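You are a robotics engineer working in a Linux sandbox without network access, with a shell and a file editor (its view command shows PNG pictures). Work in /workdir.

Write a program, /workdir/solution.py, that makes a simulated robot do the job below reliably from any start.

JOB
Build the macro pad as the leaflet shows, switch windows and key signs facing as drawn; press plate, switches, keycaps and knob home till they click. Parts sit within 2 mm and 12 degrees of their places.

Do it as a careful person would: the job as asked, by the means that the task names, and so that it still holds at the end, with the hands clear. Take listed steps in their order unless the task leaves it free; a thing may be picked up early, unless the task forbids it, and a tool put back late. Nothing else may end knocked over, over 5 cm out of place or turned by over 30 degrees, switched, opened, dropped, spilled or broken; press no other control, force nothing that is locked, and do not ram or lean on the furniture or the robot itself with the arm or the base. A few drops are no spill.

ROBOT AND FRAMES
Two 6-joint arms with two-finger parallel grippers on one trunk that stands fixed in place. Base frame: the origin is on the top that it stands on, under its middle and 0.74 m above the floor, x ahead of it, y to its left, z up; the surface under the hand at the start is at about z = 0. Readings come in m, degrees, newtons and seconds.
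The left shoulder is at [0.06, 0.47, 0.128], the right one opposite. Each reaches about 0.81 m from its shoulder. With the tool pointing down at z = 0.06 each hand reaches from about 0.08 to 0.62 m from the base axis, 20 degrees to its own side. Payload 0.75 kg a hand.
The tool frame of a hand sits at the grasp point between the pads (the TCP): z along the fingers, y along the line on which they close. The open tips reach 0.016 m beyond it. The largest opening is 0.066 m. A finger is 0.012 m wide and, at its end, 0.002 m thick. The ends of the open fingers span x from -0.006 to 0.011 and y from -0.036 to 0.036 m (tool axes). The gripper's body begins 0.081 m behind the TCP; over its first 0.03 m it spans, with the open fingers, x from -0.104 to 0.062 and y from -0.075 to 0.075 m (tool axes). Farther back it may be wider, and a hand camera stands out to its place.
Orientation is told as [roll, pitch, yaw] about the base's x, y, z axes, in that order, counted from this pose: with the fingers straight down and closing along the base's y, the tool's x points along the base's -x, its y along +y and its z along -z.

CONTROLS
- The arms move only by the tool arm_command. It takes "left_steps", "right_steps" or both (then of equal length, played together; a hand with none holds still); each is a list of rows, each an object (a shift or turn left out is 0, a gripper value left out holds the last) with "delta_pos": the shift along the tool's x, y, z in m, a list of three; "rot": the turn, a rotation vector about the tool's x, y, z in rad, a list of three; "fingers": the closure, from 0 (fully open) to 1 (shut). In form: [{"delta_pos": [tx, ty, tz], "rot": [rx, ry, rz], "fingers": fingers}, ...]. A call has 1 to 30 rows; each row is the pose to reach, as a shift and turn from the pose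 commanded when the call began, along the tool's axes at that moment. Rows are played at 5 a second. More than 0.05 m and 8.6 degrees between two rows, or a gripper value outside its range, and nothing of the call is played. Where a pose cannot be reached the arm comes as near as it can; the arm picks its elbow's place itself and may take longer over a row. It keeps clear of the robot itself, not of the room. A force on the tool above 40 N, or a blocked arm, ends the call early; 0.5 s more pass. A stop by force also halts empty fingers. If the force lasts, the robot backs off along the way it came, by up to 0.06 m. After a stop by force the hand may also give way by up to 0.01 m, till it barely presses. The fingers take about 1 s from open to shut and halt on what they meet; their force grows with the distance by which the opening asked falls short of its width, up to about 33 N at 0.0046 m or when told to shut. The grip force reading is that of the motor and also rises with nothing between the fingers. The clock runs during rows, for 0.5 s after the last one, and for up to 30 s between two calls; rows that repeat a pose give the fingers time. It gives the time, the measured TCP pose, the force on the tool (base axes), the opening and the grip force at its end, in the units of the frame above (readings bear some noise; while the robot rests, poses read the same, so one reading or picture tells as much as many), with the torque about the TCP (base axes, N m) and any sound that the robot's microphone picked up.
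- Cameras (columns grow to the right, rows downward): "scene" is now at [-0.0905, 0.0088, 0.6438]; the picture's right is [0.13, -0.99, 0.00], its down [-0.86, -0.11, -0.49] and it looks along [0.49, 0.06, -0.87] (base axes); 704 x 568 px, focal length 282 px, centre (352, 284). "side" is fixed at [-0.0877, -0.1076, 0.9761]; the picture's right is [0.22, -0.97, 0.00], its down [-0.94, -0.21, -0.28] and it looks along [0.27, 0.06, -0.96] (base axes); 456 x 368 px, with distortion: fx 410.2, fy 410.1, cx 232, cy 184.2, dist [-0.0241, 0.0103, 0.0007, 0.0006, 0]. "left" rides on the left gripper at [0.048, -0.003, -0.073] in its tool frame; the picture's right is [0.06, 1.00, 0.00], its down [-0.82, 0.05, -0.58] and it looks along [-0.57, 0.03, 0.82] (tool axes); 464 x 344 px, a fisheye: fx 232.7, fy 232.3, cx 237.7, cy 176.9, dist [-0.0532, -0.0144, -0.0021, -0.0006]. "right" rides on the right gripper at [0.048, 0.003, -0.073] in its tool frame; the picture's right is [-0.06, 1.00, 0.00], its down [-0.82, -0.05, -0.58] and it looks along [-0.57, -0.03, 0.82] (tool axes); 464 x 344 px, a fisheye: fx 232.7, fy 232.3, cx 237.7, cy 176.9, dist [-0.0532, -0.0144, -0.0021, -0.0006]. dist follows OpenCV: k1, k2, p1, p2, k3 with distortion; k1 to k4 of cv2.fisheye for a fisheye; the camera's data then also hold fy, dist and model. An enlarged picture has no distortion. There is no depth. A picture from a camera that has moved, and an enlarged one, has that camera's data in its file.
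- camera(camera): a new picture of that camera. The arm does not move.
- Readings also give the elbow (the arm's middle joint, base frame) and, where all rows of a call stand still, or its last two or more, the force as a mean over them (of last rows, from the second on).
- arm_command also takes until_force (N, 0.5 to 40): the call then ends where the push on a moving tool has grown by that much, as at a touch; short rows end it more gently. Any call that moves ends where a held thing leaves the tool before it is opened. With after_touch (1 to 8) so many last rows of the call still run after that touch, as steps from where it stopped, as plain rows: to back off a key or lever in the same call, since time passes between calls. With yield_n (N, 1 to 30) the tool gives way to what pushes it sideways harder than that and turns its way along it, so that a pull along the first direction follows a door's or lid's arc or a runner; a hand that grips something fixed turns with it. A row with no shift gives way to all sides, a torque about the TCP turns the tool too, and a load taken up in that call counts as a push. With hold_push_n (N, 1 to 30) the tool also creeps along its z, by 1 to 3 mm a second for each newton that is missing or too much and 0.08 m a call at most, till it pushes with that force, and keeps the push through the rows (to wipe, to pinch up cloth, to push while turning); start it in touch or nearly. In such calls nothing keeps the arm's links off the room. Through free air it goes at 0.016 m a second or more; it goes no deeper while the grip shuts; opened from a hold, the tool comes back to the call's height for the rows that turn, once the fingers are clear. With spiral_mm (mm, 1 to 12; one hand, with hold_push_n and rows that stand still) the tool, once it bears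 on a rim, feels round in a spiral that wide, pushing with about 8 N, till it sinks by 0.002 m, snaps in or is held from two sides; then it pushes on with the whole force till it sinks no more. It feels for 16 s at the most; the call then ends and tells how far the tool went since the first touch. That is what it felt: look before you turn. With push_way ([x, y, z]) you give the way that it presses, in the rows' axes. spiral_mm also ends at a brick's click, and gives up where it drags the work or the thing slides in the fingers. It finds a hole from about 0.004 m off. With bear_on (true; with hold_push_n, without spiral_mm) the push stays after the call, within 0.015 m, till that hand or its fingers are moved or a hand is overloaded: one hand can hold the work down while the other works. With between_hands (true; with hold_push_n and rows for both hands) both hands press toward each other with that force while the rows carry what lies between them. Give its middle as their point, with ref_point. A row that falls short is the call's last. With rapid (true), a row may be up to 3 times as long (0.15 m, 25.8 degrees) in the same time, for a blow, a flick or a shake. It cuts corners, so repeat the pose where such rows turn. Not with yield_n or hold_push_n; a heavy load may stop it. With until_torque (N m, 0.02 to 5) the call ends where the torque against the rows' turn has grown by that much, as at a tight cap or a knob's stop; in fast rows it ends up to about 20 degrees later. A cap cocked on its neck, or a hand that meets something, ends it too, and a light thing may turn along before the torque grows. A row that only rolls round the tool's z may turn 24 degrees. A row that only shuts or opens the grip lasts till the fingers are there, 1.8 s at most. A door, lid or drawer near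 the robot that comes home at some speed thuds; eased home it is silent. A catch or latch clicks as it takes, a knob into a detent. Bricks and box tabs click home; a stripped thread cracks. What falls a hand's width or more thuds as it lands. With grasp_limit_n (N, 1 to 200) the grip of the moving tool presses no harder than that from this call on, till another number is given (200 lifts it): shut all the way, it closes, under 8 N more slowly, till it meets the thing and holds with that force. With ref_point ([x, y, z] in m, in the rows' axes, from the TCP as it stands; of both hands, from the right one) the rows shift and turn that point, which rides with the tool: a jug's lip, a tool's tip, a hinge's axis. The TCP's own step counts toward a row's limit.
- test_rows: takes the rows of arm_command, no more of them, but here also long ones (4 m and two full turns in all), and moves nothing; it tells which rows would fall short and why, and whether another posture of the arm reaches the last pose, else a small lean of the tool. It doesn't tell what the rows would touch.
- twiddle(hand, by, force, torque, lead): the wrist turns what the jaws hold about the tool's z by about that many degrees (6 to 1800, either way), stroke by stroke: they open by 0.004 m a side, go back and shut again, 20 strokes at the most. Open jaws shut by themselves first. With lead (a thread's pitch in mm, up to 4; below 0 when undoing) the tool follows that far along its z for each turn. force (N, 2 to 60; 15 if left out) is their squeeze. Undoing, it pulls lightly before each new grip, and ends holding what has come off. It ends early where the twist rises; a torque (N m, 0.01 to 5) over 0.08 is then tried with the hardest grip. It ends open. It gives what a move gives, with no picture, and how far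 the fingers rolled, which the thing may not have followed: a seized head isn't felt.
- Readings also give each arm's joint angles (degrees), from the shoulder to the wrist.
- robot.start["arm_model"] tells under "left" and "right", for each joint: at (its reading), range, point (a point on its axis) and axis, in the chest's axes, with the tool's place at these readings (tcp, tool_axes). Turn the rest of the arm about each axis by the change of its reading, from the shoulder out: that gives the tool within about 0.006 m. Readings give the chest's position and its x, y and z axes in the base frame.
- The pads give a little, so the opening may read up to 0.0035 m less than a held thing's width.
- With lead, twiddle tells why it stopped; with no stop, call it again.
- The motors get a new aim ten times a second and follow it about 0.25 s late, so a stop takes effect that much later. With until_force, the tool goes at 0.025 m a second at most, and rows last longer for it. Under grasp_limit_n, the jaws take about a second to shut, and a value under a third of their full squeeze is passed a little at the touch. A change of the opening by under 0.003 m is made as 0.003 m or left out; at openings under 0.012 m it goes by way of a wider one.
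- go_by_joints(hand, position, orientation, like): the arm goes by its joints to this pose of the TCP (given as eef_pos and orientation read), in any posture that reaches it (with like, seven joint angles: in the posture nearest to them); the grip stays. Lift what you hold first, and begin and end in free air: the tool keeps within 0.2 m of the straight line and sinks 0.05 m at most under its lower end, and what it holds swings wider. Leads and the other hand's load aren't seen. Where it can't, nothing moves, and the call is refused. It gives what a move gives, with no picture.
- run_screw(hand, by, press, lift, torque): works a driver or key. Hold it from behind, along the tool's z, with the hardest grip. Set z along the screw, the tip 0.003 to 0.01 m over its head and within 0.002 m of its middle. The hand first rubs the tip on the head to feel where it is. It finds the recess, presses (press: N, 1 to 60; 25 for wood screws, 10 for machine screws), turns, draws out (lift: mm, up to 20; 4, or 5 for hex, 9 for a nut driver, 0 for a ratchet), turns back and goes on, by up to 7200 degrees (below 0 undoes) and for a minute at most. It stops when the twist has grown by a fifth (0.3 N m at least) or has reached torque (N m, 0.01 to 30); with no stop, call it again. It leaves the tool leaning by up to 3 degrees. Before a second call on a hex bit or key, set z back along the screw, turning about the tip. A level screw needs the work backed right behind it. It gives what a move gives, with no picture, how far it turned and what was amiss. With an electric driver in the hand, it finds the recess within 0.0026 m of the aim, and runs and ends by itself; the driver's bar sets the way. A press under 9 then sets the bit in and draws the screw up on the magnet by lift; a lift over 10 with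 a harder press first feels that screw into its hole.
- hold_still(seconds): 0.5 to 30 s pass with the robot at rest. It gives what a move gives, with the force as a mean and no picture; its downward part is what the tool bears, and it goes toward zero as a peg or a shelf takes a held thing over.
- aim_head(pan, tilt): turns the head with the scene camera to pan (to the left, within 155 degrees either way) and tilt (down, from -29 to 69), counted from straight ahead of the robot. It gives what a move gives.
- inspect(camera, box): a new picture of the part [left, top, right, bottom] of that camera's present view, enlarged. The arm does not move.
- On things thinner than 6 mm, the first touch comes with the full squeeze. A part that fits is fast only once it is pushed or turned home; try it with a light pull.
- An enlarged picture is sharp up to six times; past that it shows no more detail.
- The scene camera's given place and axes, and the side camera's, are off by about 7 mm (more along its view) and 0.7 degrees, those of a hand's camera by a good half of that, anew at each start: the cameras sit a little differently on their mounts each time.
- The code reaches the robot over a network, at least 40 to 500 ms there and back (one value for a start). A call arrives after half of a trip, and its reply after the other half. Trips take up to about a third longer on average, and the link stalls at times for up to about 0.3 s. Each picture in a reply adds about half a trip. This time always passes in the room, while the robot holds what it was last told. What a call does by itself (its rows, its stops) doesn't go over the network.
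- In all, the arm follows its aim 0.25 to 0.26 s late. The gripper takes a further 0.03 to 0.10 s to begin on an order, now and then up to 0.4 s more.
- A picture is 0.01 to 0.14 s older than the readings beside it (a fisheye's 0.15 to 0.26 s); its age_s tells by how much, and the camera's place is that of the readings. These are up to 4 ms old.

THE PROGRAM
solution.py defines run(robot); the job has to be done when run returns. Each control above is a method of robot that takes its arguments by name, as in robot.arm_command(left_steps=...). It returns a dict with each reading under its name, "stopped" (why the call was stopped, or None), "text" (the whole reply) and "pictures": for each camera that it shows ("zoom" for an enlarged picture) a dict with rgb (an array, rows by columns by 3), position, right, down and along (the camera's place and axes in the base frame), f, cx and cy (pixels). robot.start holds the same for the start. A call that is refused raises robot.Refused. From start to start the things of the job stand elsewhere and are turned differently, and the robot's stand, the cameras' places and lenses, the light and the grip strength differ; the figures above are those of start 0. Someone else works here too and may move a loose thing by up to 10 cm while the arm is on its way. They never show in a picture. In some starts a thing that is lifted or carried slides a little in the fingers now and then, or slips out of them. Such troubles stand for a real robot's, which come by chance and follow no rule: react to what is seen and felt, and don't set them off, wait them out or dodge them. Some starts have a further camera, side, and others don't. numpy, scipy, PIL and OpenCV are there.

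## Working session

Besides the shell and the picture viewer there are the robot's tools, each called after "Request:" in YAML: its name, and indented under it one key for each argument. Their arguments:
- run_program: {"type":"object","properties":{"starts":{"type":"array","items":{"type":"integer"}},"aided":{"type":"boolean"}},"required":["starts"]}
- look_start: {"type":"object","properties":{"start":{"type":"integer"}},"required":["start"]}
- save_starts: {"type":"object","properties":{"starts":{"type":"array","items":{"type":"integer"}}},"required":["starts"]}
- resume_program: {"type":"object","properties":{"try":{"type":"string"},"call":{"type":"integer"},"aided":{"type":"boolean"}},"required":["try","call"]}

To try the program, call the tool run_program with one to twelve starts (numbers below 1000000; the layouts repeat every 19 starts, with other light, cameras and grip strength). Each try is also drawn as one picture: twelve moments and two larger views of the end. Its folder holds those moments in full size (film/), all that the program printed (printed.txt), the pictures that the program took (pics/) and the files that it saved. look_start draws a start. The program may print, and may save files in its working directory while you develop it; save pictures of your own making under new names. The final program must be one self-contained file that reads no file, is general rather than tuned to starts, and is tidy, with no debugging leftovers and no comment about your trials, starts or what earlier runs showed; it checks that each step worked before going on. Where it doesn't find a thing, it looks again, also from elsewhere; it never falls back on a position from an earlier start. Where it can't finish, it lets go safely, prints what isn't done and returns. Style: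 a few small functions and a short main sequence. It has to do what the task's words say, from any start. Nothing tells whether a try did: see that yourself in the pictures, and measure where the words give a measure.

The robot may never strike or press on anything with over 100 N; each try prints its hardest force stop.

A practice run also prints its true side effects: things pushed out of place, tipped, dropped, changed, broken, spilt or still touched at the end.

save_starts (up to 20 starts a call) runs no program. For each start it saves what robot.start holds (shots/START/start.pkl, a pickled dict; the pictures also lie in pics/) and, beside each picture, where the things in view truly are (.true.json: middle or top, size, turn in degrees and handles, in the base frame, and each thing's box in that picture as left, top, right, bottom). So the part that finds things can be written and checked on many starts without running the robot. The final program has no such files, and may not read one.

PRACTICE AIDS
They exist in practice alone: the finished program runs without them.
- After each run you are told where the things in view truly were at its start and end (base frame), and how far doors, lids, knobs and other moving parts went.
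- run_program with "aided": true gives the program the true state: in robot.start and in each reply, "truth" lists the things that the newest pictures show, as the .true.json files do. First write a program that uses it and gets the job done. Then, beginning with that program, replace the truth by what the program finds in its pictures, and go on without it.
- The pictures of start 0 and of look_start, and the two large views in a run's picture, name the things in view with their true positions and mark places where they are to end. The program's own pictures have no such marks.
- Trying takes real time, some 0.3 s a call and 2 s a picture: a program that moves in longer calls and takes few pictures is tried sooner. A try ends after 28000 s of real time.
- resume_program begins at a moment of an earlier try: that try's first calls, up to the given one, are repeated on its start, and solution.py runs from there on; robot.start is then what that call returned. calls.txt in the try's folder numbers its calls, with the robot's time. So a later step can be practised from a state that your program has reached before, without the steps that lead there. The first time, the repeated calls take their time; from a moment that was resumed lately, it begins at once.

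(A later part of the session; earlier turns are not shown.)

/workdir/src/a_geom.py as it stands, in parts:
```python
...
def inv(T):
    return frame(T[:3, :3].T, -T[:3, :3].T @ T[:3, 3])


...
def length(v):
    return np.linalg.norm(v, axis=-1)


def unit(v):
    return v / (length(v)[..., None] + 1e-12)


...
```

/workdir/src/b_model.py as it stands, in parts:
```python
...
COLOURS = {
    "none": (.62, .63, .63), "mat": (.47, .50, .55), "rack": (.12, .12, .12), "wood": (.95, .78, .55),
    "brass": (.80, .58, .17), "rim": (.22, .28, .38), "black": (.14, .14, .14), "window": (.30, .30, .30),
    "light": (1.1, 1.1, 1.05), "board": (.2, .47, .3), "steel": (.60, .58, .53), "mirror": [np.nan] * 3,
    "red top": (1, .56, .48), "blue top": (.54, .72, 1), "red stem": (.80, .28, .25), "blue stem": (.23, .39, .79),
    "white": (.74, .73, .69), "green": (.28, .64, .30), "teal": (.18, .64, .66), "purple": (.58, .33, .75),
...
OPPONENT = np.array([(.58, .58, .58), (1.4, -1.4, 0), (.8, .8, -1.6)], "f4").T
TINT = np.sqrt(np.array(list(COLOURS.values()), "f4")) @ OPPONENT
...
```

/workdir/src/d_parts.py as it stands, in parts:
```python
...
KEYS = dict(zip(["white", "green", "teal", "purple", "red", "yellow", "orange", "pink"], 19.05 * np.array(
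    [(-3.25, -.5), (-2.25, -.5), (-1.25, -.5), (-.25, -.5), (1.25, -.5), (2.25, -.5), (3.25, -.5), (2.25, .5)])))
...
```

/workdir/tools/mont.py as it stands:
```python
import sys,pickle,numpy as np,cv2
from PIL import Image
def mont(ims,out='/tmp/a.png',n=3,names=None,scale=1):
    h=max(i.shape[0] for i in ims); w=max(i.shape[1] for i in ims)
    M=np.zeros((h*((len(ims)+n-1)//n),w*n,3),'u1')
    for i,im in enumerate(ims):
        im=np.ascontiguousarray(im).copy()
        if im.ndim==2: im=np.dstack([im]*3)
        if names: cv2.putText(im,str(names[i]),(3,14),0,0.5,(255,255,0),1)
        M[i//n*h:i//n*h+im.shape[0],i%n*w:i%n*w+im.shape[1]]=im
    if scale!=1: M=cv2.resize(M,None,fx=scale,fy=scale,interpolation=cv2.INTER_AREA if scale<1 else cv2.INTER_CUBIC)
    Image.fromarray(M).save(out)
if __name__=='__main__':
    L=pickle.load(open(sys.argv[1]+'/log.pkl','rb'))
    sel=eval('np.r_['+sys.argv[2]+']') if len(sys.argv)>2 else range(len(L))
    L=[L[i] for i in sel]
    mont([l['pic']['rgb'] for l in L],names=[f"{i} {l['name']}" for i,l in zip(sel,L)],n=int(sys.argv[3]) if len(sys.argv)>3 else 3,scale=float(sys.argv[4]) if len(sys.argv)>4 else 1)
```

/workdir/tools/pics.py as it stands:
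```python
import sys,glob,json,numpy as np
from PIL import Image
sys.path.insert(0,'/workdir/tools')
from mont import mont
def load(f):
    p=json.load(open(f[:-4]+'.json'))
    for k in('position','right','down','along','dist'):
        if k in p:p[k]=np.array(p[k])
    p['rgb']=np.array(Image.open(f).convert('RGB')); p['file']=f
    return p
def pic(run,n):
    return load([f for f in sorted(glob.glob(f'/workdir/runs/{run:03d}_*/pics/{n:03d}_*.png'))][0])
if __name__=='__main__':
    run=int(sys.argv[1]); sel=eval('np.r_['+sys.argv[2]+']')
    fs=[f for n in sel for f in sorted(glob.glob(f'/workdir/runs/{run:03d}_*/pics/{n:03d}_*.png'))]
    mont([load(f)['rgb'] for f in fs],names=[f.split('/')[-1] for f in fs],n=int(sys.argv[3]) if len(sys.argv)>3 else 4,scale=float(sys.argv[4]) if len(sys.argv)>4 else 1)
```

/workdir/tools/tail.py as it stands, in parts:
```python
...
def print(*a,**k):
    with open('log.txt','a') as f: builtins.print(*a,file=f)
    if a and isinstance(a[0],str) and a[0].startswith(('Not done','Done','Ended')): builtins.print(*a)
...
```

```bash
cd /workdir; cat src/c_see.py src/d_parts.py; cat /tmp/caps4.py; cat tools/tail.py
```

```text
# ---------------------------------------------------------------- fitting models to pictures


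def camera_pose(picture):
    axes = Rotation.from_matrix(np.c_[picture["right"], picture["down"], picture["along"]])
    return frame(axes.as_matrix(), 1000 * np.array(picture["position"]))


def unsigned(v):
    """Vectors in the plane with their angles doubled, so that opposite ones are equal."""
    return np.stack([v[..., 0] ** 2 - v[..., 1] ** 2, 2 * v[..., 0] * v[..., 1]], -1)


class View:
    """An undistorted picture and its camera's pose. A thing is a pair of a model and a pose."""

    def __init__(self, picture, pose):
        self.pose, self.f, self.centre = pose, picture["f"], np.array([picture["cx"], picture["cy"]]) - .5
        self.size = np.array(picture["rgb"].shape[1::-1])
        self.soft = cv2.GaussianBlur(np.sqrt(picture["rgb"].astype("f4") / 255) @ OPPONENT, (0, 0), 1)

    def depth(self, points):
        return (points - self.pose[:3, 3]) @ self.pose[:3, 2]

    def pixels(self, points):
        points = carry(inv(self.pose), points)
        return self.f * points[..., :2] / np.maximum(points[..., 2:], 1) + self.centre

    def rays(self, uv):
        return (uv - self.centre) / self.f @ self.pose[:3, :2].T + self.pose[:3, 2]

    def sample(self, uv, grain):
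        """Colours at a grid of pixels, averaged over grain pixels."""
        grain = max(1., grain)
        low = np.clip(uv.min((0, 1)) - 2 * grain, 0, self.size - 4 * grain).astype(int)
        high = np.maximum(uv.max((0, 1)) + 3 * grain, low + 4 * grain).astype(int)
        small = cv2.resize(self.soft[low[1]:high[1], low[0]:high[0]], None, fx=1 / grain, fy=1 / grain,
                           interpolation=cv2.INTER_AREA)
        return cv2.remap(small, ((uv - low + .5) / grain - .5).astype("f4"), None, cv2.INTER_LINEAR,
                         borderMode=cv2.BORDER_REPLICATE)

    def facing(self, point):
        """A frame at the point with its z along the line of sight."""
        return shift(point) @ swing(Z, point - self.pose[:3, 3])

    def trace(self, things, uv):
        """Depth and colour of the nearest thing at these pixels."""
        rays = self.rays(uv)
        depth, label = np.array([model.cast(carry(inv(T), self.pose[:3, 3]), rays @ T[:3, :3])
                                 for model, T in things]).swapaxes(0, 1)
        return depth.min(0), label[depth.argmin(0), np.arange(len(uv))].astype(int)

    def outline(self, model, T, others=()):
        """Visible model points where the colour changes, with the normal and the change there."""
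        P, things = carry(T, model.points), [(model, T), *others]
        uv, depth = self.pixels(P), self.depth(P)
        normal = unit(self.pixels(P + .01 * model.ways @ T[:3, :3].T) - uv)[:, ::-1] * [-1, 1]
        k = np.flatnonzero((depth > 5) & (uv > 4).all(1) & (uv < self.size - 5).all(1))
        k = k[self.trace(things, uv[k])[0] > depth[k] - .15]
        (near_a, a), (near_b, b) = (self.trace(things, uv[k] + side * normal[k]) for side in (-.8, .8))
        edge = (TINT[a] != TINT[b]).any(1) & (np.abs(np.minimum(near_a, near_b) / depth[k] - 1) < 10 / self.f)
        return model.points[k[edge]], normal[k[edge]], np.nan_to_num(TINT[b[edge]] - TINT[a[edge]])

    def edges(self, uv, normal, change, reach):
        """Distance along each normal to the best matching edge, and that edge's strength."""
        steps = np.arange(-reach - 2, reach + 3)
        line = (uv[:, None] + steps[:, None] * normal[:, None]).astype("f4")
        profile = cv2.remap(self.soft, line, None, cv2.INTER_LINEAR, borderMode=cv2.BORDER_REPLICATE)
        slope = (profile[:, 2:] - profile[:, :-2]) / 2
        match = np.maximum((slope * change[:, None]).sum(2), 0) + .08 * np.abs(slope[..., 0])
        match /= length(change)[:, None] + .03
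        a, b, c = match[:, :-2], match[:, 1:-1], match[:, 2:]
        peaks = b * ((b >= a) & (b >= c)) * np.exp(-(steps[2:-2] / reach) ** 2)
        best = np.arange(len(uv)), peaks.argmax(1)
        fine = np.clip((a - c)[best] / np.minimum(2 * (a - 2 * b + c)[best], -1e-9), -.5, .5)
        return steps[2:-2][best[1]] + fine, np.minimum(peaks[best] / .02, 1)

    def fit(self, model, T, others=(), reaches=(2, 1.2, .8, .5, .4), slack=(20, 20)):
        """Pull the outline onto the picture's edges; gives the pose and a score from 0 to 1."""
        start, v, stiff = T, np.zeros(6), np.repeat(slack, 6 // len(slack)) ** -2.
        for reach in reaches:
            points, normal, change = self.outline(model, T, others)
            if len(points) < 20:
                return T, 0
            reach = max(3, int(reach * self.f / np.median(self.depth(carry(T, points)))))
            uv = self.pixels(carry(T, points))
            distance, weight = self.edges(uv, normal, change, reach)

            def miss(v):
                return ((self.pixels(carry(start @ from_twist(v), points)) - uv) * normal).sum(1) - distance
            J = (np.array([miss(v + e) for e in .01 * np.eye(6)]) - miss(v)) / .01
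            for spread in np.maximum(reach * np.array([.5, .35, .25, .2]), .6):
                r = miss(v)
                W = J * weight / (1 + (r / spread) ** 2) ** 2 / 4
                v = v - np.linalg.solve(W @ J.T + np.diag(stiff), W @ r + stiff * v)
            T = start @ from_twist(v)
        return T, np.mean(weight * np.exp(-miss(v) ** 2 / 2))

    def slide(self, model, guesses, reach, others=()):
        """Slide each guess over the picture by up to reach; gives poses and their matches, the best first."""
        scale = self.f / max(self.depth(guesses[0][:3, 3]), 80)
        grain, found = max(1, reach * scale / 24), []
        corners = np.vstack([self.pixels(carry(T, model.corners)) for T in guesses]).clip(0, self.size)
        low, high = np.floor(corners.min(0) - 26 * grain), corners.max(0) + 26 * grain
        small = self.sample(np.dstack(np.meshgrid(*map(np.arange, low, high, [grain] * 2))), grain)
        slope = np.stack(np.gradient(cv2.GaussianBlur(small, (0, 0), .8), axis=(1, 0)), 2)
        size = np.linalg.norm(slope, axis=(2, 3))[..., None]
        cues = np.dstack([slope.reshape(*size.shape[:2], 6) / (size + .02),
                          unsigned(slope[..., 0]) / (size ** 2 + 2 * np.median(size) ** 2 + 1e-9)])
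        for T in guesses:
            points, normal, change = self.outline(model, T, others)
            cells = np.round((self.pixels(carry(T, points)) - low) / grain - 24).astype(int)
            wanted = np.c_[normal.repeat(3, 1) * np.tile(unit(change), 2), unsigned(normal) * ~change.any(1)[:, None]]
            match = np.zeros((49, 49))
            for (u, v), cue in zip(cells, wanted.astype("f4")):
                match += cues[v:v + 49, u:u + 49] @ cue
            v, u = np.unravel_index(match.argmax(), match.shape)
            step = self.pose[:3, :2] @ [u - 24, v - 24] * grain / scale
            found.append((shift(step) @ T, match.max() / (len(points) + 20)))
        return sorted(found, key=lambda pair: -pair[1])

    def seek(self, model, guesses, reach, others=(), keep=3, **options):
        """Fit the first guess and the few that match best after sliding, and keep the best fit."""
        starts = [guesses[0]] + [T for T, _ in self.slide(model, guesses, reach, others)[:keep]]
        return max((self.fit(model, T, others, **options) for T in starts), key=lambda pair: pair[1])

# ---------------------------------------------------------------- the kit
# Pad frame: origin in the middle of the fitted plate's top face, x to the right, y to the back.

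ORIGIN = np.eye(4)
KEYS = dict(zip(["white", "green", "teal", "purple", "red", "yellow", "orange", "pink"], 19.05 * np.array(
    [(-3.25, -.5), (-2.25, -.5), (-1.25, -.5), (-.25, -.5), (1.25, -.5), (2.25, -.5), (3.25, -.5), (2.25, .5)])))
SHAFT, PINS = np.array([9.525, 12]), [(-3.81, 2.54), (2.54, 5.08)]
RIM, MAT, TABLE = 1.5, -19.5, -29.5  # heights
ARROW = [[(4.7, 0), (.2, 4), (.2, -4)], [(.3, 1.55), (.3, -1.55), (-4.6, 1.55), (-4.6, -1.55)]]
SIGNS = {  # ink, heading and shapes of each key's sign, as the leaflet draws it
    "white": ("black", 0, [[(0, 4.7), (-4.7, .2), (4.7, .2)], [(-2.9, .3), (2.9, .3), (-2.9, -4.2), (2.9, -4.2)]]),
    "green": ("light", 0, [[(4.3, 0), (-3.2, 4.3), (-3.2, -4.3)]]),
    "teal": ("light", 0, [[(1.8, 0), (-4.5, 4), (-4.5, -4)], [(2.1, 3.9), (2.1, -3.9), (4.2, 3.9), (4.2, -3.9)]]),
    "purple": ("light", 0, [[(-4.4, 1.8), (-4.4, -1.8), (0, 1.8), (0, -1.8)],
                            [(-1.4, 1.8), (-1.4, -1.8), (2.7, 4.7), (2.7, -4.7)]]),
    "red": ("light", 180, ARROW), "orange": ("black", 0, ARROW),
    "yellow": ("black", -90, ARROW), "pink": ("black", 90, ARROW)}


def case_solids():
    shell = np.array(box(169.4, 62.4, MAT, RIM, r=4.4))
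    solids = [("black", box(161, 62.2, MAT, MAT + 8.9)), ("brass", box(99.6, 24.4, MAT, MAT + 9.6)),
              ("brass", slab((-70.6, -34), (-32, -30), (MAT + 8, MAT + 15.3)))]
    for s in (-1, 1):
        solids += [("rim", np.maximum(shell, [78.3, -99, -99]) * [s, 1, 1]),
                   ("black", slab((78.25 * s, 79 * s), (-25.4, 25.4), (MAT, RIM - .05)))]
        for t in (-1, 1):
            solids += [("rim", slab((15 * s, 78.3 * s), (25.4 * t, 31.2 * t), (MAT, RIM))),
                       ("black", slab((15.05 * s, 78.3 * s), (25.35 * t, 26 * t), (MAT, RIM - .05)))]
    return solids


def mat_solids():
    solids = [("mat", slab((-290, 290), (-100, 131.5), (TABLE, MAT)))]
    for s in (-1, 1):
        solids += [("wood", slab((-78.7, 78.7), (32.3 * s, 38.3 * s), (MAT, MAT + 6))),
                   ("wood", slab((85.7 * s, 91.7 * s), (-24.4, 24.4), (MAT, MAT + 6))),
                   ("wood", slab(45 * s + np.array([-198, -192]), (-48.5, -17.5), (MAT, MAT + 6.5))),
                   ("rack", slab((117, 270.5), 22 * s + np.array([76.5, 87.5]), (MAT, MAT + 6)))]
    return solids


def leaflet_solids():
    return placed([("light", slab((-212, 212), (0, 302), (-4, 0))), ("black", slab((8, 195), (12, 78), (-1, .1))),
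                   ("brass", slab((17, 186), (20, 71), (-1, .2)))], turn(60 * X))


def board_solids():
    marks = [("black", 4, .03, [0]), ("brass", 4.3, .02, PINS), ("black", 2.5, .04, PINS)]
    holes = [(colour, disc(size, -1, top, at=key + at, n=8))
             for key in KEYS.values() for colour, size, top, places in marks for at in places]
    encoder = faced("light", np.add(box(12, 12, 0, 3), [*SHAFT, 0])) + [("steel", disc(6, 0, 19.4, at=SHAFT))]
    chip = ("black", np.add(box(10.3, 10.3, 0, 1), [-47, 10, 0]))
    return [*holes, *faced("board", box(148, 42, -1.6, 0, r=1.3)), *encoder, chip]


def plate_solids():
    h, (x, y) = 6.8, KEYS["pink"]
    bars = np.sort([-78, 78, *(key[0] + side for key in list(KEYS.values())[:7] for side in (-h, h))])
    pieces = [((-78, 78), ys) for ys in ((-25, -y - h), (h - y, y - h), (y + h, 25))]
    pieces += [(xs, (y - h, y + h)) for xs in ((-78, x - h), (x + h, 78))]
    pieces += [(xs, (-y - h, h - y)) for xs in bars.reshape(-1, 2)]
    bore = [("black", disc(8.6, -1, .02, at=SHAFT))]
    return sum((faced("brass", slab(xs, ys, (-1.5, 0))) for xs, ys in pieces), bore)


def switch_solids(colour):
    return [("black", box(15.6, 15.6, 0, .9, r=.6)),
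            ("black", box(13.7, 13.7, 0, -3.3, r=.5) + box(12.13, 12.13, -5.07, r=.5)),
            ("black", disc(3.75, -5, -7.2, n=8) + disc(2.2, -8.1, n=8)),
            ("window", slab((-3.15, 3.15), (-3.65, -7.15), (1.3, 6.2))),
            (colour + " top", box(14.6, 14.6, .9, r=.7) + box(14.15, 14.15, 3.6, r=.7) + box(10.9, 10.9, 6.07, r=.7)),
            *((colour + " stem", box(*size)) for size in ((7, 5.47, 6, 6.37), (4, 1.27, 6, 10.3), (1.27, 4, 6, 10.3))),
            *(("brass", np.add(box(1.3, .4, -5, -8), [*pin, 0])) for pin in PINS)]


def cap_solids(colour):
    ink, heading, shapes = SIGNS[colour]
    sign = [(ink, [(x, y, z) for x, y in shape for z in (10, 10.83)]) for shape in shapes]
    return placed(sign, turn(Z * heading)) + [
        (colour, box(18, 18, 0, r=1.1) + box(14.9, 14.9, 9.55, r=1.4) + box(13.75, 13.75, 10.8, r=1.4)),
        (colour + " lit", box(18, 18, 0, r=1.1) + box(15.5, 15.5, -.015)),
        (colour + " shade", box(15.5, 15.5, -.02, 1)),
        (colour + " lit", disc(5.6, -.04, 1)), (colour + " shade", disc(3.7, -.06, 1))]


def knob_solids():
    return [("mirror shade", disc(18.1, 0, 14.4, n=16) + disc(16.6, 15.1, n=16)),
            ("mirror", disc(16.6, 15, 15.12, n=24))]


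SWITCHES = ["red switch", "blue switch"]
MODELS = {"board": Model(board_solids(), 1), "plate": Model(plate_solids(), 1), "knob": Model(knob_solids()),
          **{name: Model(switch_solids(name.split()[0])) for name in SWITCHES},
          **{colour + " cap": Model(cap_solids(colour)) for colour in KEYS}}
# For each flat part, how its key holes stand out: colour weights, size of the surroundings, kind of contrast.
FLAT = {"plate": ((1, 0, -1), 35, cv2.subtract), "board": ((1, 0, 0), 11, cv2.absdiff)}
SMALL = [name for name in MODELS if name not in FLAT]
BORE = Model([("black", disc(6.4, 0, .01))], .25)
JIG, LEAFLET = Model(case_solids() + mat_solids(), 2), Model(leaflet_solids(), 6)
PLATE_REST = shift(-195, 60, MAT + 8.5)
RESTS = placed([("wood", slab((x - 3, x + 3), (-20.5, 20.5), (-8.5, -1.8))) for x in (-52.5, 52.5)], PLATE_REST)
GROUND = Model(mat_solids() + [("none", box(2000, 2000, TABLE - 99, TABLE))] + RESTS, 99)
STAND = Model([("black", corners) for corners in (
    disc(106, 0, 42), box(70, 70, 42, 60) + box(56, 56, 110), disc(50, 100) + disc(54, 500, at=(-140, 0)),
    *(disc(236, 0, 20, at=(60, y)) for y in (-470, 470)))], 99)
exec(open('/workdir/tools/dev.py').read())
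D=[x for x in pickle.load(open('/tmp/caps.pkl','rb')) if x[0].split('/')[-1][:3] in('043','034') and x[4]=='scan' and x[6]>.45]
D=D[int(sys.argv[1])::2]
ground=[(GROUND,ORIGIN)]; Ls={}; out=[]
caps=[c+' cap' for c in KEYS]
for d,n,name,p,k,t,s in D:
    if d not in Ls: Ls[d]={x['n']:x for x in looks(d)}
    if n not in Ls[d]: continue
    v=viewof(Ls[d][n]); own=Ls[d][n]['own']
    q=recognise(v,p,[name],ground,own)
    r=recognise(v,p,[c for c in caps if c!=name],ground,own)
    # mean body colour
    uv=v.pixels(carry(v.facing(q.middle),GRID).reshape(-1,3)); lab=v.trace([q.thing,*own],uv)[1]
    col=v.sample(uv[None],1)[0]@np.linalg.inv(OPPONENT); names=np.array(list(COLOURS))[lab]
    body=np.median(col[np.char.startswith(names,name.split()[0])],0); bg=np.median(col[lab==0],0)
    out.append((d.split('/')[-1],n,name,t,q.score,r.name,r.score,p[2]<-20,body,bg))
pickle.dump(out,open('/tmp/c4_%s.pkl'%sys.argv[1],'wb'))

# ================= development tail
import pickle, time, os, glob
np.set_printoptions(precision=2,suppress=True,linewidth=170)
import builtins
def print(*a,**k):
    with open('log.txt','a') as f: builtins.print(*a,file=f)
    if a and isinstance(a[0],str) and a[0].startswith(('Not done','Done','Ended')): builtins.print(*a)
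NOTES={}; CALLS=[0]; CAP=[1e9,19]
class Cap(Exception): pass
class Counted:
    def __init__(s,robot): s.r=robot; s.start=robot.start; s.Refused=robot.Refused
    def __getattr__(s,k):
        f=getattr(s.r,k)
        def g(**kw):
            CALLS[0]+=1
            if CALLS[0]>CAP[0]: CAP[0]=1e9; raise Cap()
            try: r=f(**kw)
            except s.Refused as e: print("   REFUSED",CALLS[0],k,str(e)[:60],np.array(kw.get("position",0)),np.array(kw.get("orientation",0))); CALLS[0]-=1; raise
            st=r.get('stopped') or ''
            if st and 'as much as was asked' not in st: print('   STOP',CALLS[0],k,st.split(';')[0][:110])
            for l in r.get('text','').split('\n'):
                if 'heard' in l: print('   HEARD',CALLS[0],l[:100])
            return r
        return g
def draw(view,things,s=1):
    im=cv2.resize((255*np.clip(view.soft@np.linalg.inv(OPPONENT),0,1)**1.6).astype('u1'),None,fx=s,fy=s,interpolation=cv2.INTER_CUBIC)
    for (m,t,oth),col in zip(things,[(0,255,0),(255,0,255),(0,255,255),(255,255,0)]*19):
        Q,n,c=view.outline(m,t,oth); uv=view.pixels(carry(t,Q))
        for u in uv:
            u=np.round((u+.5)*s-.5).astype(int); im[max(u[1],0):u[1]+1,max(u[0],0):u[0]+2]=col
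    return im
def show(view,label,*things):
    im=draw(view,[(t[0],t[1],t[2] if len(t)>2 else ()) for t in things]); cv2.putText(im,f'{CALLS[0]} {label}',(3,14),0,.5,(255,255,0),1)
    n=CALLS[0]; k=len(glob.glob(f'v{n:04d}*.jpg'))
    cv2.imwrite(f'v{n:04d}_{k}.jpg',im[...,::-1],[1,90])
def note(A,reply,camera):
    NOTES[CALLS[0]]=dict(hand=A.hand,pose=camera,tip=A.tip,opening=A.opening,held=A.held and (A.held.name,A.held.pose),truth=reply.get('truth'))
    pickle.dump(NOTES,open('notes.pkl','wb'))
def said(A,label=''):
    t=A.reply['text']; print('   ',CALLS[0],label,'tip',A.tip[:3,3],'F',A.force,'w %.1f'%A.opening,'t %.0f'%A.reply['time_s'],(A.reply['stopped'] or '').replace('the force on the tool changed by as much as was asked','F')[:50],*[l[:200] for l in t.split('\n') if not l.startswith(('left_','right_','time_s','chest','head','stopped','stops')) and 'joints allow' not in l and 'heard' not in l])
def truth(B,what):
    r=B.robot.camera(camera='scene'); print('    truth',[(t['name'],t['centre'],t['yaw'],t['tilt'],t['foot_top_z']) for t in r.get('truth',[]) if what in t['name']])
def where(A,seat): print('    part off',twist(inv(seat)@A.tip@A.held.pose))
def checkpoint(B):
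    if len(B.built)==CAP[1]<19: CAP[1]=19; raise Cap()
    d={k:v for k,v in B.__dict__.items() if k not in('robot','arms','loose','fixed','pad','built')}
    d['_arms']=[{k:v for k,v in A.__dict__.items() if k not in('robot','held')}|{'held':A.held and A.held.__dict__} for A in B.arms]
    for a in d['_arms']: a['reply']={k:v for k,v in a['reply'].items() if k!='pictures'}; a['lens']=dict(a['lens'],rgb=np.zeros((344,464,0)))
    d['built']=[(p.name,p.pose) for p in B.built]; d['_loose']=[p.__dict__ for p in B.loose]; d['_fixed']=[t[1] for t in B.fixed]; d['_n']=CALLS[0]
    pickle.dump(d,open(f'state{CALLS[0]:04d}.pkl','wb')); print('== checkpoint',CALLS[0],'built',len(B.built),'cpu %.0f'%time.process_time())
def restore(robot,run,n):
    d=pickle.load(open(glob.glob(f'/workdir/runs/{run}*/state{n:04d}.pkl')[0],'rb')); B=Bench.__new__(Bench); B.lost=[]; B.tried=[]; B.robot=robot; CALLS[0]=d.pop('_n'); B.arms=[]
    for a in d.pop('_arms'):
        A=Arm.__new__(Arm); A.__dict__.update(a); A.robot=robot; A.held=A.held and Part(**A.held); B.arms.append(A)
    B.loose=[Part(**p) for p in d.pop('_loose')]; B.fixed=list(zip((GROUND,LEAFLET,STAND),d.pop('_fixed')))
    built=d.pop('built'); B.clicks=[]; B.__dict__.update(d); lost,tried=B.lost,B.tried
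    for A in B.arms: A.clicks=B.clicks
    B.built=[]; B.pad=Model(case_solids(),1.2)
    for name,seat in built: B.add(name,seat)
    B.lost,B.tried=lost,tried
    return B

def finale(B):
    print('Done' if len(B.built)==19 else 'Ended',len(B.built),'calls',CALLS[0],'cpu %.0f'%time.process_time())
    u,v=View(B.robot.camera(camera='scene')['pictures']['scene'],B.head).pixels(0*Z)
    cv2.imwrite('end.png',B.robot.inspect(camera='scene',box=[u-55,v-44,u+55,v+44])['pictures']['zoom']['rgb'][180:380,:,::-1])
def drops(B,places):
    name,seat=STEPS[len(B.built)]
    for x,y,h,yaw in places:
        for attempt in range(5):
            print('=== step',len(B.built),name,'attempt',attempt,'call',CALLS[0])
            try:
                recover(B,seat)
                if yaw is None:
                    arm=pick(B,find(B,name,seat),seat).arm
                    arm.travel(max((hand_at((x,y,h),a,l) for a in range(0,360,30) for l in (0,20,-20)),key=lambda T:arm.can(T)*100+clearance(arm.way_out(T),66,B.fixed[1:],30)-.1*leaning(T)))
                else: arm=fetch(B,name,seat); arm.travel(shift(x,y,h)@turn(Z*yaw)@inv(arm.held.pose))
                print('>>> DROP',x,y,h,yaw,CALLS[0]); arm.grip(66); B.robot.hold_still(seconds=1); truth(B,name); B.tried=[]; break
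            except Trouble as e: print(f'{name}: {e}')
    if places and yaw is None: recover(B,seat); raise Cap()
_run=run
def main(robot,run=None,n=None,last=19,first=(),cap=3000,drop={}):
    global Bench
    CAP[:]=cap,last
    if run:
        B=restore(Counted(robot),run,n); k=len(B.built); STEPS[k:]=[STEPS[i] for i in first]+[s for i,s in enumerate(STEPS) if i>=k and i not in first]
        try:
            for name,seat in STEPS[k:]: checkpoint(B); drops(B,drop.get(len(B.built),())); install(B,name,seat)
        except (Trouble,Cap) as e: print('Not done',e)
        withdraw(B)
    else:
        kept=[]; init=Bench.__init__
        Bench.__init__=lambda s,r:(init(s,r),kept.append(s))[0]
        try: _run(Counted(robot))
        except Cap: withdraw(kept[0])
        B=kept[0]
    CAP[:]=1e9,19; checkpoint(B); finale(B)
```

```bash
cd /workdir; cat src/b_model.py; cat tools/dev.py; cat /tmp/s4.py
```

```text
# ---------------------------------------------------------------- solid models

COLOURS = {
    "none": (.62, .63, .63), "mat": (.47, .50, .55), "rack": (.12, .12, .12), "wood": (.95, .78, .55),
    "brass": (.80, .58, .17), "rim": (.22, .28, .38), "black": (.14, .14, .14), "window": (.30, .30, .30),
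    "light": (1.1, 1.1, 1.05), "board": (.2, .47, .3), "steel": (.60, .58, .53), "mirror": [np.nan] * 3,
    "red top": (1, .56, .48), "blue top": (.54, .72, 1), "red stem": (.80, .28, .25), "blue stem": (.23, .39, .79),
    "white": (.74, .73, .69), "green": (.28, .64, .30), "teal": (.18, .64, .66), "purple": (.58, .33, .75),
    "red": (.70, .21, .19), "yellow": (.92, .79, .20), "orange": (.95, .52, .19), "pink": (.98, .58, .78)}
COLOURS.update({f"{name} {tone}": np.multiply(rgb, factor)
                for name, rgb in COLOURS.items() for tone, factor in (("shade", .6), ("lit", 1.45))})
OPPONENT = np.array([(.58, .58, .58), (1.4, -1.4, 0), (.8, .8, -1.6)], "f4").T
TINT = np.sqrt(np.array(list(COLOURS.values()), "f4")) @ OPPONENT


class Model:
    """A union of convex solids, each given by a colour's name and its corners."""

    def __init__(self, solids, step=.5):
        planes, points, ways = [], [], []
        for _, corners in solids:
            hull = ConvexHull(corners)
            planes.append(np.unique(hull.equations.round(5), axis=0))
            folds = (hull.equations[:, None, :3] * hull.equations[hull.neighbors, :3]).sum(2) < .9995
            for i, k in zip(*np.nonzero(folds & (hull.neighbors > np.arange(len(folds))[:, None]))):
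                a, b = hull.points[np.delete(hull.simplices[i], k)]
                n = max(1, int(length(b - a) / step))
                points.append(np.linspace(a, b, 2 * n + 1)[1::2])
                ways.append(np.tile(unit(b - a), (n, 1)))
        self.solids, self.points, self.ways = solids, np.vstack(points), np.vstack(ways)
        self.planes = [p.astype("f4") for p in planes]
        self.labels = [list(COLOURS).index(name) for name, _ in solids]
        self.corners = np.vstack([corners for _, corners in solids])
        self.middle = (self.corners.min(0) + self.corners.max(0)) / 2
        self.centres = np.array([np.mean(corners, 0) for _, corners in solids])
        self.radii = np.array([length(corners - c).max() for (_, corners), c in zip(solids, self.centres)])
        self.levers = np.cross(np.eye(3), self.centres[:, None]).astype("f4")

    def cast(self, origins, rays):
        """How far along each ray the model is met, and with which colour."""
        depth, label = np.full(len(rays), np.inf, "f4"), np.zeros(len(rays), int)
        origins, ways, rays = (a.T.astype("f4") for a in np.broadcast_arrays(origins, unit(rays), rays))
        moments = np.cross(origins, ways, axis=0)
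        for planes, colour, lever, radius in zip(self.planes, self.labels, self.levers, self.radii):
            k = np.flatnonzero(((lever @ ways - moments) ** 2).sum(0) < radius ** 2)
            if not len(k):
                continue
            slope = planes[:, :3] @ rays[:, k] + 1e-12
            t = -(planes[:, :3] @ origins[:, k] + planes[:, 3:]) / slope
            enter, leave = np.where(slope < 0, t, 0).max(0), np.where(slope > 0, t, 1e9).min(0)
            hit = (enter < leave) & (enter < depth[k])
            depth[k[hit]], label[k[hit]] = enter[hit], colour
        return depth, label

    def distance(self, points, most=20):
        """A lower bound of each point's distance from the model; negative inside."""
        gap = np.full(len(points), most, float)
        for planes, k in zip(self.planes, cdist(self.centres, points) < self.radii[:, None] + most):
            gap[k] = np.minimum(gap[k], (planes[:, :3] @ points[k].T + planes[:, 3:]).max(0))
        return gap


def slab(xs, ys, zs):
    return [(x, y, z) for x in xs for y in ys for z in zs]


def box(width, depth, *zs, r=0):
    """Corners of a centred rectangle, rounded by r, at the heights zs."""
    return [(sx * (width / 2 - r * a), sy * (depth / 2 - r * b), z) for z in zs
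            for sx in (-1, 1) for sy in (-1, 1) for a, b in ((0, 1), (.293, .293), (1, 0))]


def disc(size, *zs, at=(0, 0), n=12):
    return [(at[0] + size / 2 * np.cos(a), at[1] + size / 2 * np.sin(a), z)
            for a in np.arange(n) * 2 * np.pi / n for z in zs]


def faced(colour, corners):
    """A prism with a coloured top and dark sides."""
    top = np.max(corners, 0)[2] - .05
    return [(colour, np.maximum(corners, [-1e9, -1e9, top])), ("black", np.minimum(corners, [1e9, 1e9, top]))]


def placed(solids, T):
    return [(name, carry(T, corners)) for name, corners in solids]
import sys,pickle,time,glob; sys.path.insert(0,'/workdir/tools')
for f in sorted(glob.glob('/workdir/src/*.py')): exec(compile(open(f).read(),f,'exec'))
from pics import pic, load, mont
from PIL import Image
np.set_printoptions(precision=2,suppress=True,linewidth=170)
def draw(view,model,T,others=(),s=2,crop=230,more=()):
    im=cv2.resize((255*np.clip(view.soft@np.linalg.inv(OPPONENT),0,1)**1.4).astype('u1'),None,fx=s,fy=s,interpolation=cv2.INTER_CUBIC)
    for m,t,col in [*[(m,t,(255,0,255)) for m,t in more],(model,T,(0,255,0))]:
        Q,n,c=view.outline(m,t,[o for o in others if o[0] is not m]); uv=view.pixels(carry(t,Q))
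        for u in uv:
            u=np.round((u+.5)*s-.5).astype(int); im[max(u[1],0):u[1]+2,max(u[0],0):u[0]+2]=col
    if crop:
        c=np.clip((view.pixels(carry(T,model.middle))*s).astype(int),0,(view.size*s).astype(int)); r=crop
        im=cv2.copyMakeBorder(im,r,r,r,r,0)[c[1]:c[1]+2*r,c[0]:c[0]+2*r]
    return im
def tune(build,par,data,free,deltas=(.3,.15,.07),**kw):
    """data: list of [view,key,T,others]"""
    def score(p,keep=False):
        tot=0; Ms={}
        for i,d in enumerate(data):
            if d[1] not in Ms: Ms[d[1]]=build(d[1],p)
            T,q=d[0].fit(Ms[d[1]],d[2],d[3] if len(d)>3 else (),reaches=(.5,),**kw); tot+=q
            if keep:d[2]=T
        return tot/len(data)
    for dl in deltas:
        score(par,True); best=score(par)
        for k in free:
            for s in(1,-1):
                moved=False
                for _ in range(5):
                    p=dict(par); p[k]=round(p[k]+s*dl,2); q=score(p)
                    if q>best+1e-4: best=q; par.update(p); moved=True
                    else: break
                if moved: break
        print(dl,round(best,3),{k:par[k] for k in free},flush=True)
    score(par,True)
from sv import survey as _sv
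def bench(n):
    """mosaic view in the pad frame, truth in the pad frame, log"""
    p,t,L=_sv(n); v=View(p,inv(pickle.load(open('/workdir/tools/J.pkl','rb'))[n]))
    c=np.array([x for x in t if 'plate' in x['name']][0]['centre'])*1000-[60,195,0]
    pad=shift(c[0],c[1],29.5)@turn(-90*Z)
    for x in t: x['p']=carry(inv(pad),1000*np.array(x['centre']))
    return v,t,L,pad
@lru_cache(None)
def _shots(d):
    calls=[int(l.split()[0]) for l in open(d+'/calls.txt') if l.split()[3] in('inspect','camera')]
    fs=sorted((f for f in glob.glob(d+'/pics/*.png') if not f.split('/')[-1].startswith('000_')),key=lambda f:int(f.split('/')[-1].split('_')[0]))
    return dict(zip(calls[::-1],fs[::-1]))
def shot(d,n): return load(_shots(d)[n])
def looks(d):
    N=pickle.load(open(d+'/notes.pkl','rb')); S=pickle.load(open(sorted(glob.glob(d+'/state*.pkl'))[0],'rb'))
    fixed=list(zip((GROUND,LEAFLET,STAND),S['_fixed']))
    for n,x in N.items():
        x['n']=n; x['dir']=d; x['fixed']=fixed; x['S']=S
        x['own']=[(fingers(round(x['opening'])),x['tip'])]+([(MODELS[x['held'][0]],x['tip']@x['held'][1])] if x['held'] else [])
    return list(N.values())
def viewof(x): return View(shot(x['dir'],x['n']),x['pose'])
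def true_parts(x,truth=None):
    """truth in the pad frame; needs the plate still on its rests in the first note"""
    if 'padT' not in x['S']:
        N=pickle.load(open(x['dir']+'/notes.pkl','rb'))
        c=np.array([t for y in N.values() for t in y['truth'] if 'plate' in t['name']][0]['centre'])*1000-[60,195,0]
        x['S']['padT']=shift(c[0],c[1],29.5)@turn(-90*Z)
    return [(t['name'].replace('pad ','').replace('keycap','cap'),carry(inv(x['S']['padT']),1000*np.array(t['centre'])),t['tilt']) for t in truth or x['truth']]
def crop(v,p,mm=20,size=160):
    im=(255*np.clip(v.soft@np.linalg.inv(OPPONENT),0,1)**1.6).astype('u1'); r=int(mm*v.f/v.depth(p)); c=v.pixels(p).astype(int).clip(0,v.size)
    return cv2.resize(cv2.copyMakeBorder(im,r,r,r,r,0)[c[1]:c[1]+2*r,c[0]:c[0]+2*r],(size,size),interpolation=cv2.INTER_CUBIC)
def mosaic(d,first=None):
    S=_shots(d); ns=sorted(S); ns=[n for n in ns if n>=(first or 0)][:6]; tiles=[load(S[n]) for n in ns]
    centres = np.array([(tile["cx"], tile["cy"]) for tile in tiles]); offsets = centres.max(0) - centres
    rgb = np.zeros((*(offsets.max(0)[::-1] + tiles[0]["rgb"].shape[:2]).astype(int), 3), "u1")
    for tile, offset in zip(tiles, offsets):
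        cv2.warpAffine(tile["rgb"], np.c_[np.eye(2), offset], rgb.shape[1::-1], rgb, borderMode=cv2.BORDER_TRANSPARENT)
    return dict(tiles[0], rgb=rgb)
exec(open('tools/dev.py').read())
F={**pickle.load(open('/tmp/flat19.pkl','rb')),**pickle.load(open('/tmp/flat29.pkl','rb'))}; I=np.eye(4)
KN={19:(35,55),20:(-40,70),21:(-43,58),22:(77,100),23:(12,110),24:(-155,110),25:(157,152),26:(-118,115),27:(-87,65),28:(80,92),29:(-17,107),30:(26,65),31:(153,125),32:(-124,125),33:(170,40),34:(-45,73),35:(35,137),36:(14,61),37:(53,135)}
from sv import survey as _s
import builtins
for n in map(int,sys.argv[1:]):
    v,t,L,pad=bench(n); t0=time.time(); B=Bench.__new__(Bench); B.head=v.pose; B.fixed=[(GROUND,I),(LEAFLET,F[n][0]),(STAND,inv(pad))]; B.built=[]; B.pad=Model(case_solids(),1.2)
    print=lambda *a:0; B.survey(_s(n)[0]); print=builtins.print; K=B.loose
    out=[]; used=set()
    for x in t+[dict(name='knob',p=np.r_[KN[n],-12],tilt=90*(n==25))]:
        name=x['name'].replace('pad ','').replace('keycap','cap'); name=name.split()[-1] if name.endswith(('board','plate')) else name
        d=[length(k.middle-x['p']) for k in K]; i=np.argmin(d); k=K[i]; used.add(i) if d[i]<14 else 0
        tl=angle(k.pose[:3,2],Z)
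        if d[i]>5 or k.name!=name or abs(tl-x['tilt'])>12 or k.score<.4: out.append(f"[{name} t{x['tilt']}: {k.name} d{d[i]:.0f} t{tl:.0f} {k.score:.2f}]")
    print(n,len(K),'%.0fs'%(time.time()-t0),'%.2f %.2f'%(K[0].score,K[1].score),*out,'| rest:',*[f'{k.name[:4]} {k.score:.2f}' for i,k in enumerate(K) if i not in used and k.score>.4][:9],flush=True)
```

```bash
cd /workdir; cat > /tmp/h1.py <<'E'
exec(open('/workdir/tools/dev.py').read())
D=pickle.load(open('/tmp/c4_0.pkl','rb'))+pickle.load(open('/tmp/c4_1.pkl','rb'))
names=list(KEYS); H=unit(TINT[[list(COLOURS).index(k) for k in names]])
import collections
M=collections.defaultdict(list)
for d,n,name,t,s,rn,rs,tab,body,bg in D:
    if not np.isfinite(body).all(): continue
    a=np.degrees(np.arccos((H@unit(body@OPPONENT)).clip(-1,1))); i=names.index(name.split()[0]); o=np.delete(a,i)
    M[name].append((a[i],o.min()-a[i]))
for k,v in M.items():
    v=np.array(v); print(k,len(v),'own: mean %.1f max %.1f'%(v[:,0].mean(),v[:,0].max()),'margin',np.sort(v[:,1])[:5])
print(np.degrees(np.arccos((H@H.T).clip(-1,1))).round())
E
python3 /tmp/h1.py; cat tools/ed.py; cat tools/sv.py; ls shots | head -50
```

```text
white cap 38 own: mean 2.8 max 5.9 margin [6.11 6.31 6.38 6.7  6.89]
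pink cap 49 own: mean 3.7 max 8.1 margin [6.7  7.   7.05 7.1  7.12]
purple cap 28 own: mean 2.7 max 6.7 margin [-0.09  3.03  3.39  5.35  5.6 ]
red cap 27 own: mean 3.1 max 6.5 margin [7.66 7.94 8.18 8.86 8.99]
orange cap 49 own: mean 2.2 max 8.7 margin [1.12 4.72 7.17 7.54 7.66]
green cap 31 own: mean 3.2 max 6.9 margin [ 9.86 12.8  13.27 13.33 13.46]
yellow cap 47 own: mean 2.3 max 11.8 margin [3.78 3.95 4.04 4.83 5.68]
teal cap 35 own: mean 5.5 max 11.2 margin [2.28 7.89 9.31 9.45 9.62]
[[ 0. 21. 29. 19. 31. 28. 30. 12.]
 [21.  0. 24. 38. 46. 30. 38. 32.]
 [29. 24.  0. 35. 60. 51. 57. 38.]
 [19. 38. 35.  0. 34. 44. 41. 13.]
 [31. 46. 60. 34.  0. 25. 15. 23.]
 [28. 30. 51. 44. 25.  0. 11. 31.]
 [30. 38. 57. 41. 15. 11.  0. 28.]
 [12. 32. 38. 13. 23. 31. 28.  0.]]
def sub(f,a,b):
    f='/workdir/src/'+f.removesuffix('.py')+'.py'; s=open(f).read(); assert s.count(a)==1,(f,s.count(a),a); open(f,'w').write(s.replace(a,b))
def between(f,a,b,new):
    """replace from the start of a up to (not including) b; b None = to the end"""
    f='/workdir/src/'+f.removesuffix('.py')+'.py'; s=open(f).read(); assert s.count(a)==1,(f,s.count(a),a); i=s.index(a); j=len(s) if b is None else s.index(b,i+len(a)); open(f,'w').write(s[:i]+new+s[j:])
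import pickle,glob,numpy as np,cv2,sys
sys.path.insert(0,'/workdir/tools')
from mont import mont
def survey(n):
    L=pickle.load(open(glob.glob(f'/workdir/runs/01[34]_start{n}/log.pkl')[0],'rb'))
    tiles=[l['pic'] for l in L if l['name']=='tile']
    cx=max(t['cx'] for t in tiles); cy=max(t['cy'] for t in tiles); f=tiles[0]['f']
    W=int(max(cx-t['cx'] for t in tiles))+704; H=int(max(cy-t['cy'] for t in tiles))+568
    M=np.zeros((H,W,3),'u1')
    for t in tiles:
        cv2.warpAffine(t['rgb'],np.array([[1,0,cx-t['cx']],[0,1,cy-t['cy']]]),(W,H),M,cv2.INTER_LINEAR,cv2.BORDER_TRANSPARENT)
    return dict(tiles[0],rgb=M,cx=cx,cy=cy),L[0]['truth'],L
if __name__=='__main__':
    mont([survey(n)[2][-1]['pic']['rgb'][200:,100:] for n in range(19,38)],n=4,scale=.7,names=range(19,38))
    p,t,L=survey(31); print([(l['pic']['f'],l['pic']['cx'],l['pic']['cy']) for l in L]); from PIL import Image; Image.fromarray(p['rgb']).save('/tmp/b.png')
0
1
10
11
12
13
14
15
16
17
18
2
3
4
5
6
7
8
9
```

```bash
cd /workdir; cat > /tmp/h1.py <<'E'
exec(open('/workdir/tools/dev.py').read())
D=pickle.load(open('/tmp/c4_0.pkl','rb'))+pickle.load(open('/tmp/c4_1.pkl','rb'))
names=list(KEYS); T=TINT[[list(COLOURS).index(k) for k in names]]
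import collections
def f1(c): return unit(c)
def f2(c): return unit(c@np.linalg.inv(OPPONENT))
def f3(c):
    ch=c[...,1:]/c[...,:1]; return ch/(length(ch)[...,None]+.15)
def f4(c):
    ch=c[...,1:]/c[...,:1]; return ch/np.sqrt(length(ch)[...,None]**2+.2**2)
for f in (f1,f2,f3,f4):
  M=collections.defaultdict(list); H=f(T); print(f.__name__)
  for d,n,name,t,s,rn,rs,tab,body,bg in D:
    if not np.isfinite(body).all(): continue
    a=length(H-f(body@OPPONENT)); i=names.index(name.split()[0]); o=np.delete(a,i)
    M[name].append((a[i],a[i]/o.min()))
  for k,v in M.items():
    v=np.array(v); print(' ',k,len(v),'own: mean %.3f max %.3f'%(v[:,0].mean(),v[:,0].max()),'ratio',np.sort(v[:,1])[::-1][:5])
E
python3 /tmp/h1.py
```

```text
f1
  white cap 38 own: mean 0.048 max 0.103 ratio [0.48 0.45 0.45 0.43 0.41]
  pink cap 49 own: mean 0.064 max 0.141 ratio [0.54 0.51 0.51 0.49 0.48]
  purple cap 28 own: mean 0.047 max 0.116 ratio [1.01 0.63 0.6  0.42 0.41]
  red cap 27 own: mean 0.055 max 0.113 ratio [0.46 0.42 0.38 0.37 0.33]
  orange cap 49 own: mean 0.038 max 0.151 ratio [0.87 0.65 0.41 0.37 0.35]
  green cap 31 own: mean 0.056 max 0.121 ratio [0.36 0.3  0.26 0.25 0.25]
  yellow cap 47 own: mean 0.040 max 0.206 ratio [0.75 0.64 0.55 0.48 0.38]
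  teal cap 35 own: mean 0.095 max 0.195 ratio [0.83 0.5  0.44 0.44 0.43]
f2
  white cap 38 own: mean 0.025 max 0.053 ratio [0.48 0.45 0.45 0.43 0.41]
  pink cap 49 own: mean 0.033 max 0.074 ratio [0.54 0.52 0.52 0.5  0.49]
  purple cap 28 own: mean 0.025 max 0.062 ratio [1.03 0.64 0.6  0.43 0.41]
  red cap 27 own: mean 0.033 max 0.069 ratio [0.49 0.45 0.42 0.4  0.35]
  orange cap 49 own: mean 0.024 max 0.091 ratio [0.87 0.67 0.46 0.41 0.39]
  green cap 31 own: mean 0.031 max 0.070 ratio [0.38 0.3  0.27 0.26 0.25]
  yellow cap 47 own: mean 0.025 max 0.142 ratio [0.8  0.69 0.58 0.52 0.41]
  teal cap 35 own: mean 0.055 max 0.111 ratio [0.88 0.53 0.47 0.46 0.46]
f3
  white cap 38 own: mean 0.173 max 0.307 ratio [0.9  0.89 0.76 0.72 0.72]
  pink cap 49 own: mean 0.162 max 0.320 ratio [1.94 1.72 1.66 1.52 1.42]
  purple cap 28 own: mean 0.079 max 0.224 ratio [0.74 0.51 0.5  0.29 0.29]
  red cap 27 own: mean 0.051 max 0.085 ratio [0.26 0.25 0.25 0.24 0.21]
  orange cap 49 own: mean 0.028 max 0.191 ratio [0.9  0.38 0.14 0.14 0.14]
  green cap 31 own: mean 0.080 max 0.197 ratio [0.31 0.23 0.22 0.21 0.2 ]
  yellow cap 47 own: mean 0.034 max 0.084 ratio [0.39 0.28 0.27 0.26 0.26]
  teal cap 35 own: mean 0.101 max 0.245 ratio [0.51 0.33 0.29 0.26 0.26]
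f4
  white cap 38 own: mean 0.212 max 0.409 ratio [0.99 0.98 0.8  0.76 0.75]
  pink cap 49 own: mean 0.202 max 0.399 ratio [2.54 2.18 2.12 1.88 1.76]
  purple cap 28 own: mean 0.097 max 0.279 ratio [0.73 0.51 0.5  0.29 0.29]
  red cap 27 own: mean 0.056 max 0.100 ratio [0.26 0.25 0.25 0.23 0.2 ]
  orange cap 49 own: mean 0.030 max 0.227 ratio [0.9  0.35 0.14 0.13 0.13]
  green cap 31 own: mean 0.096 max 0.243 ratio [0.3  0.22 0.21 0.21 0.2 ]
  yellow cap 47 own: mean 0.037 max 0.097 ratio [0.39 0.27 0.26 0.26 0.23]
  teal cap 35 own: mean 0.117 max 0.291 ratio [0.49 0.32 0.28 0.25 0.25]
```

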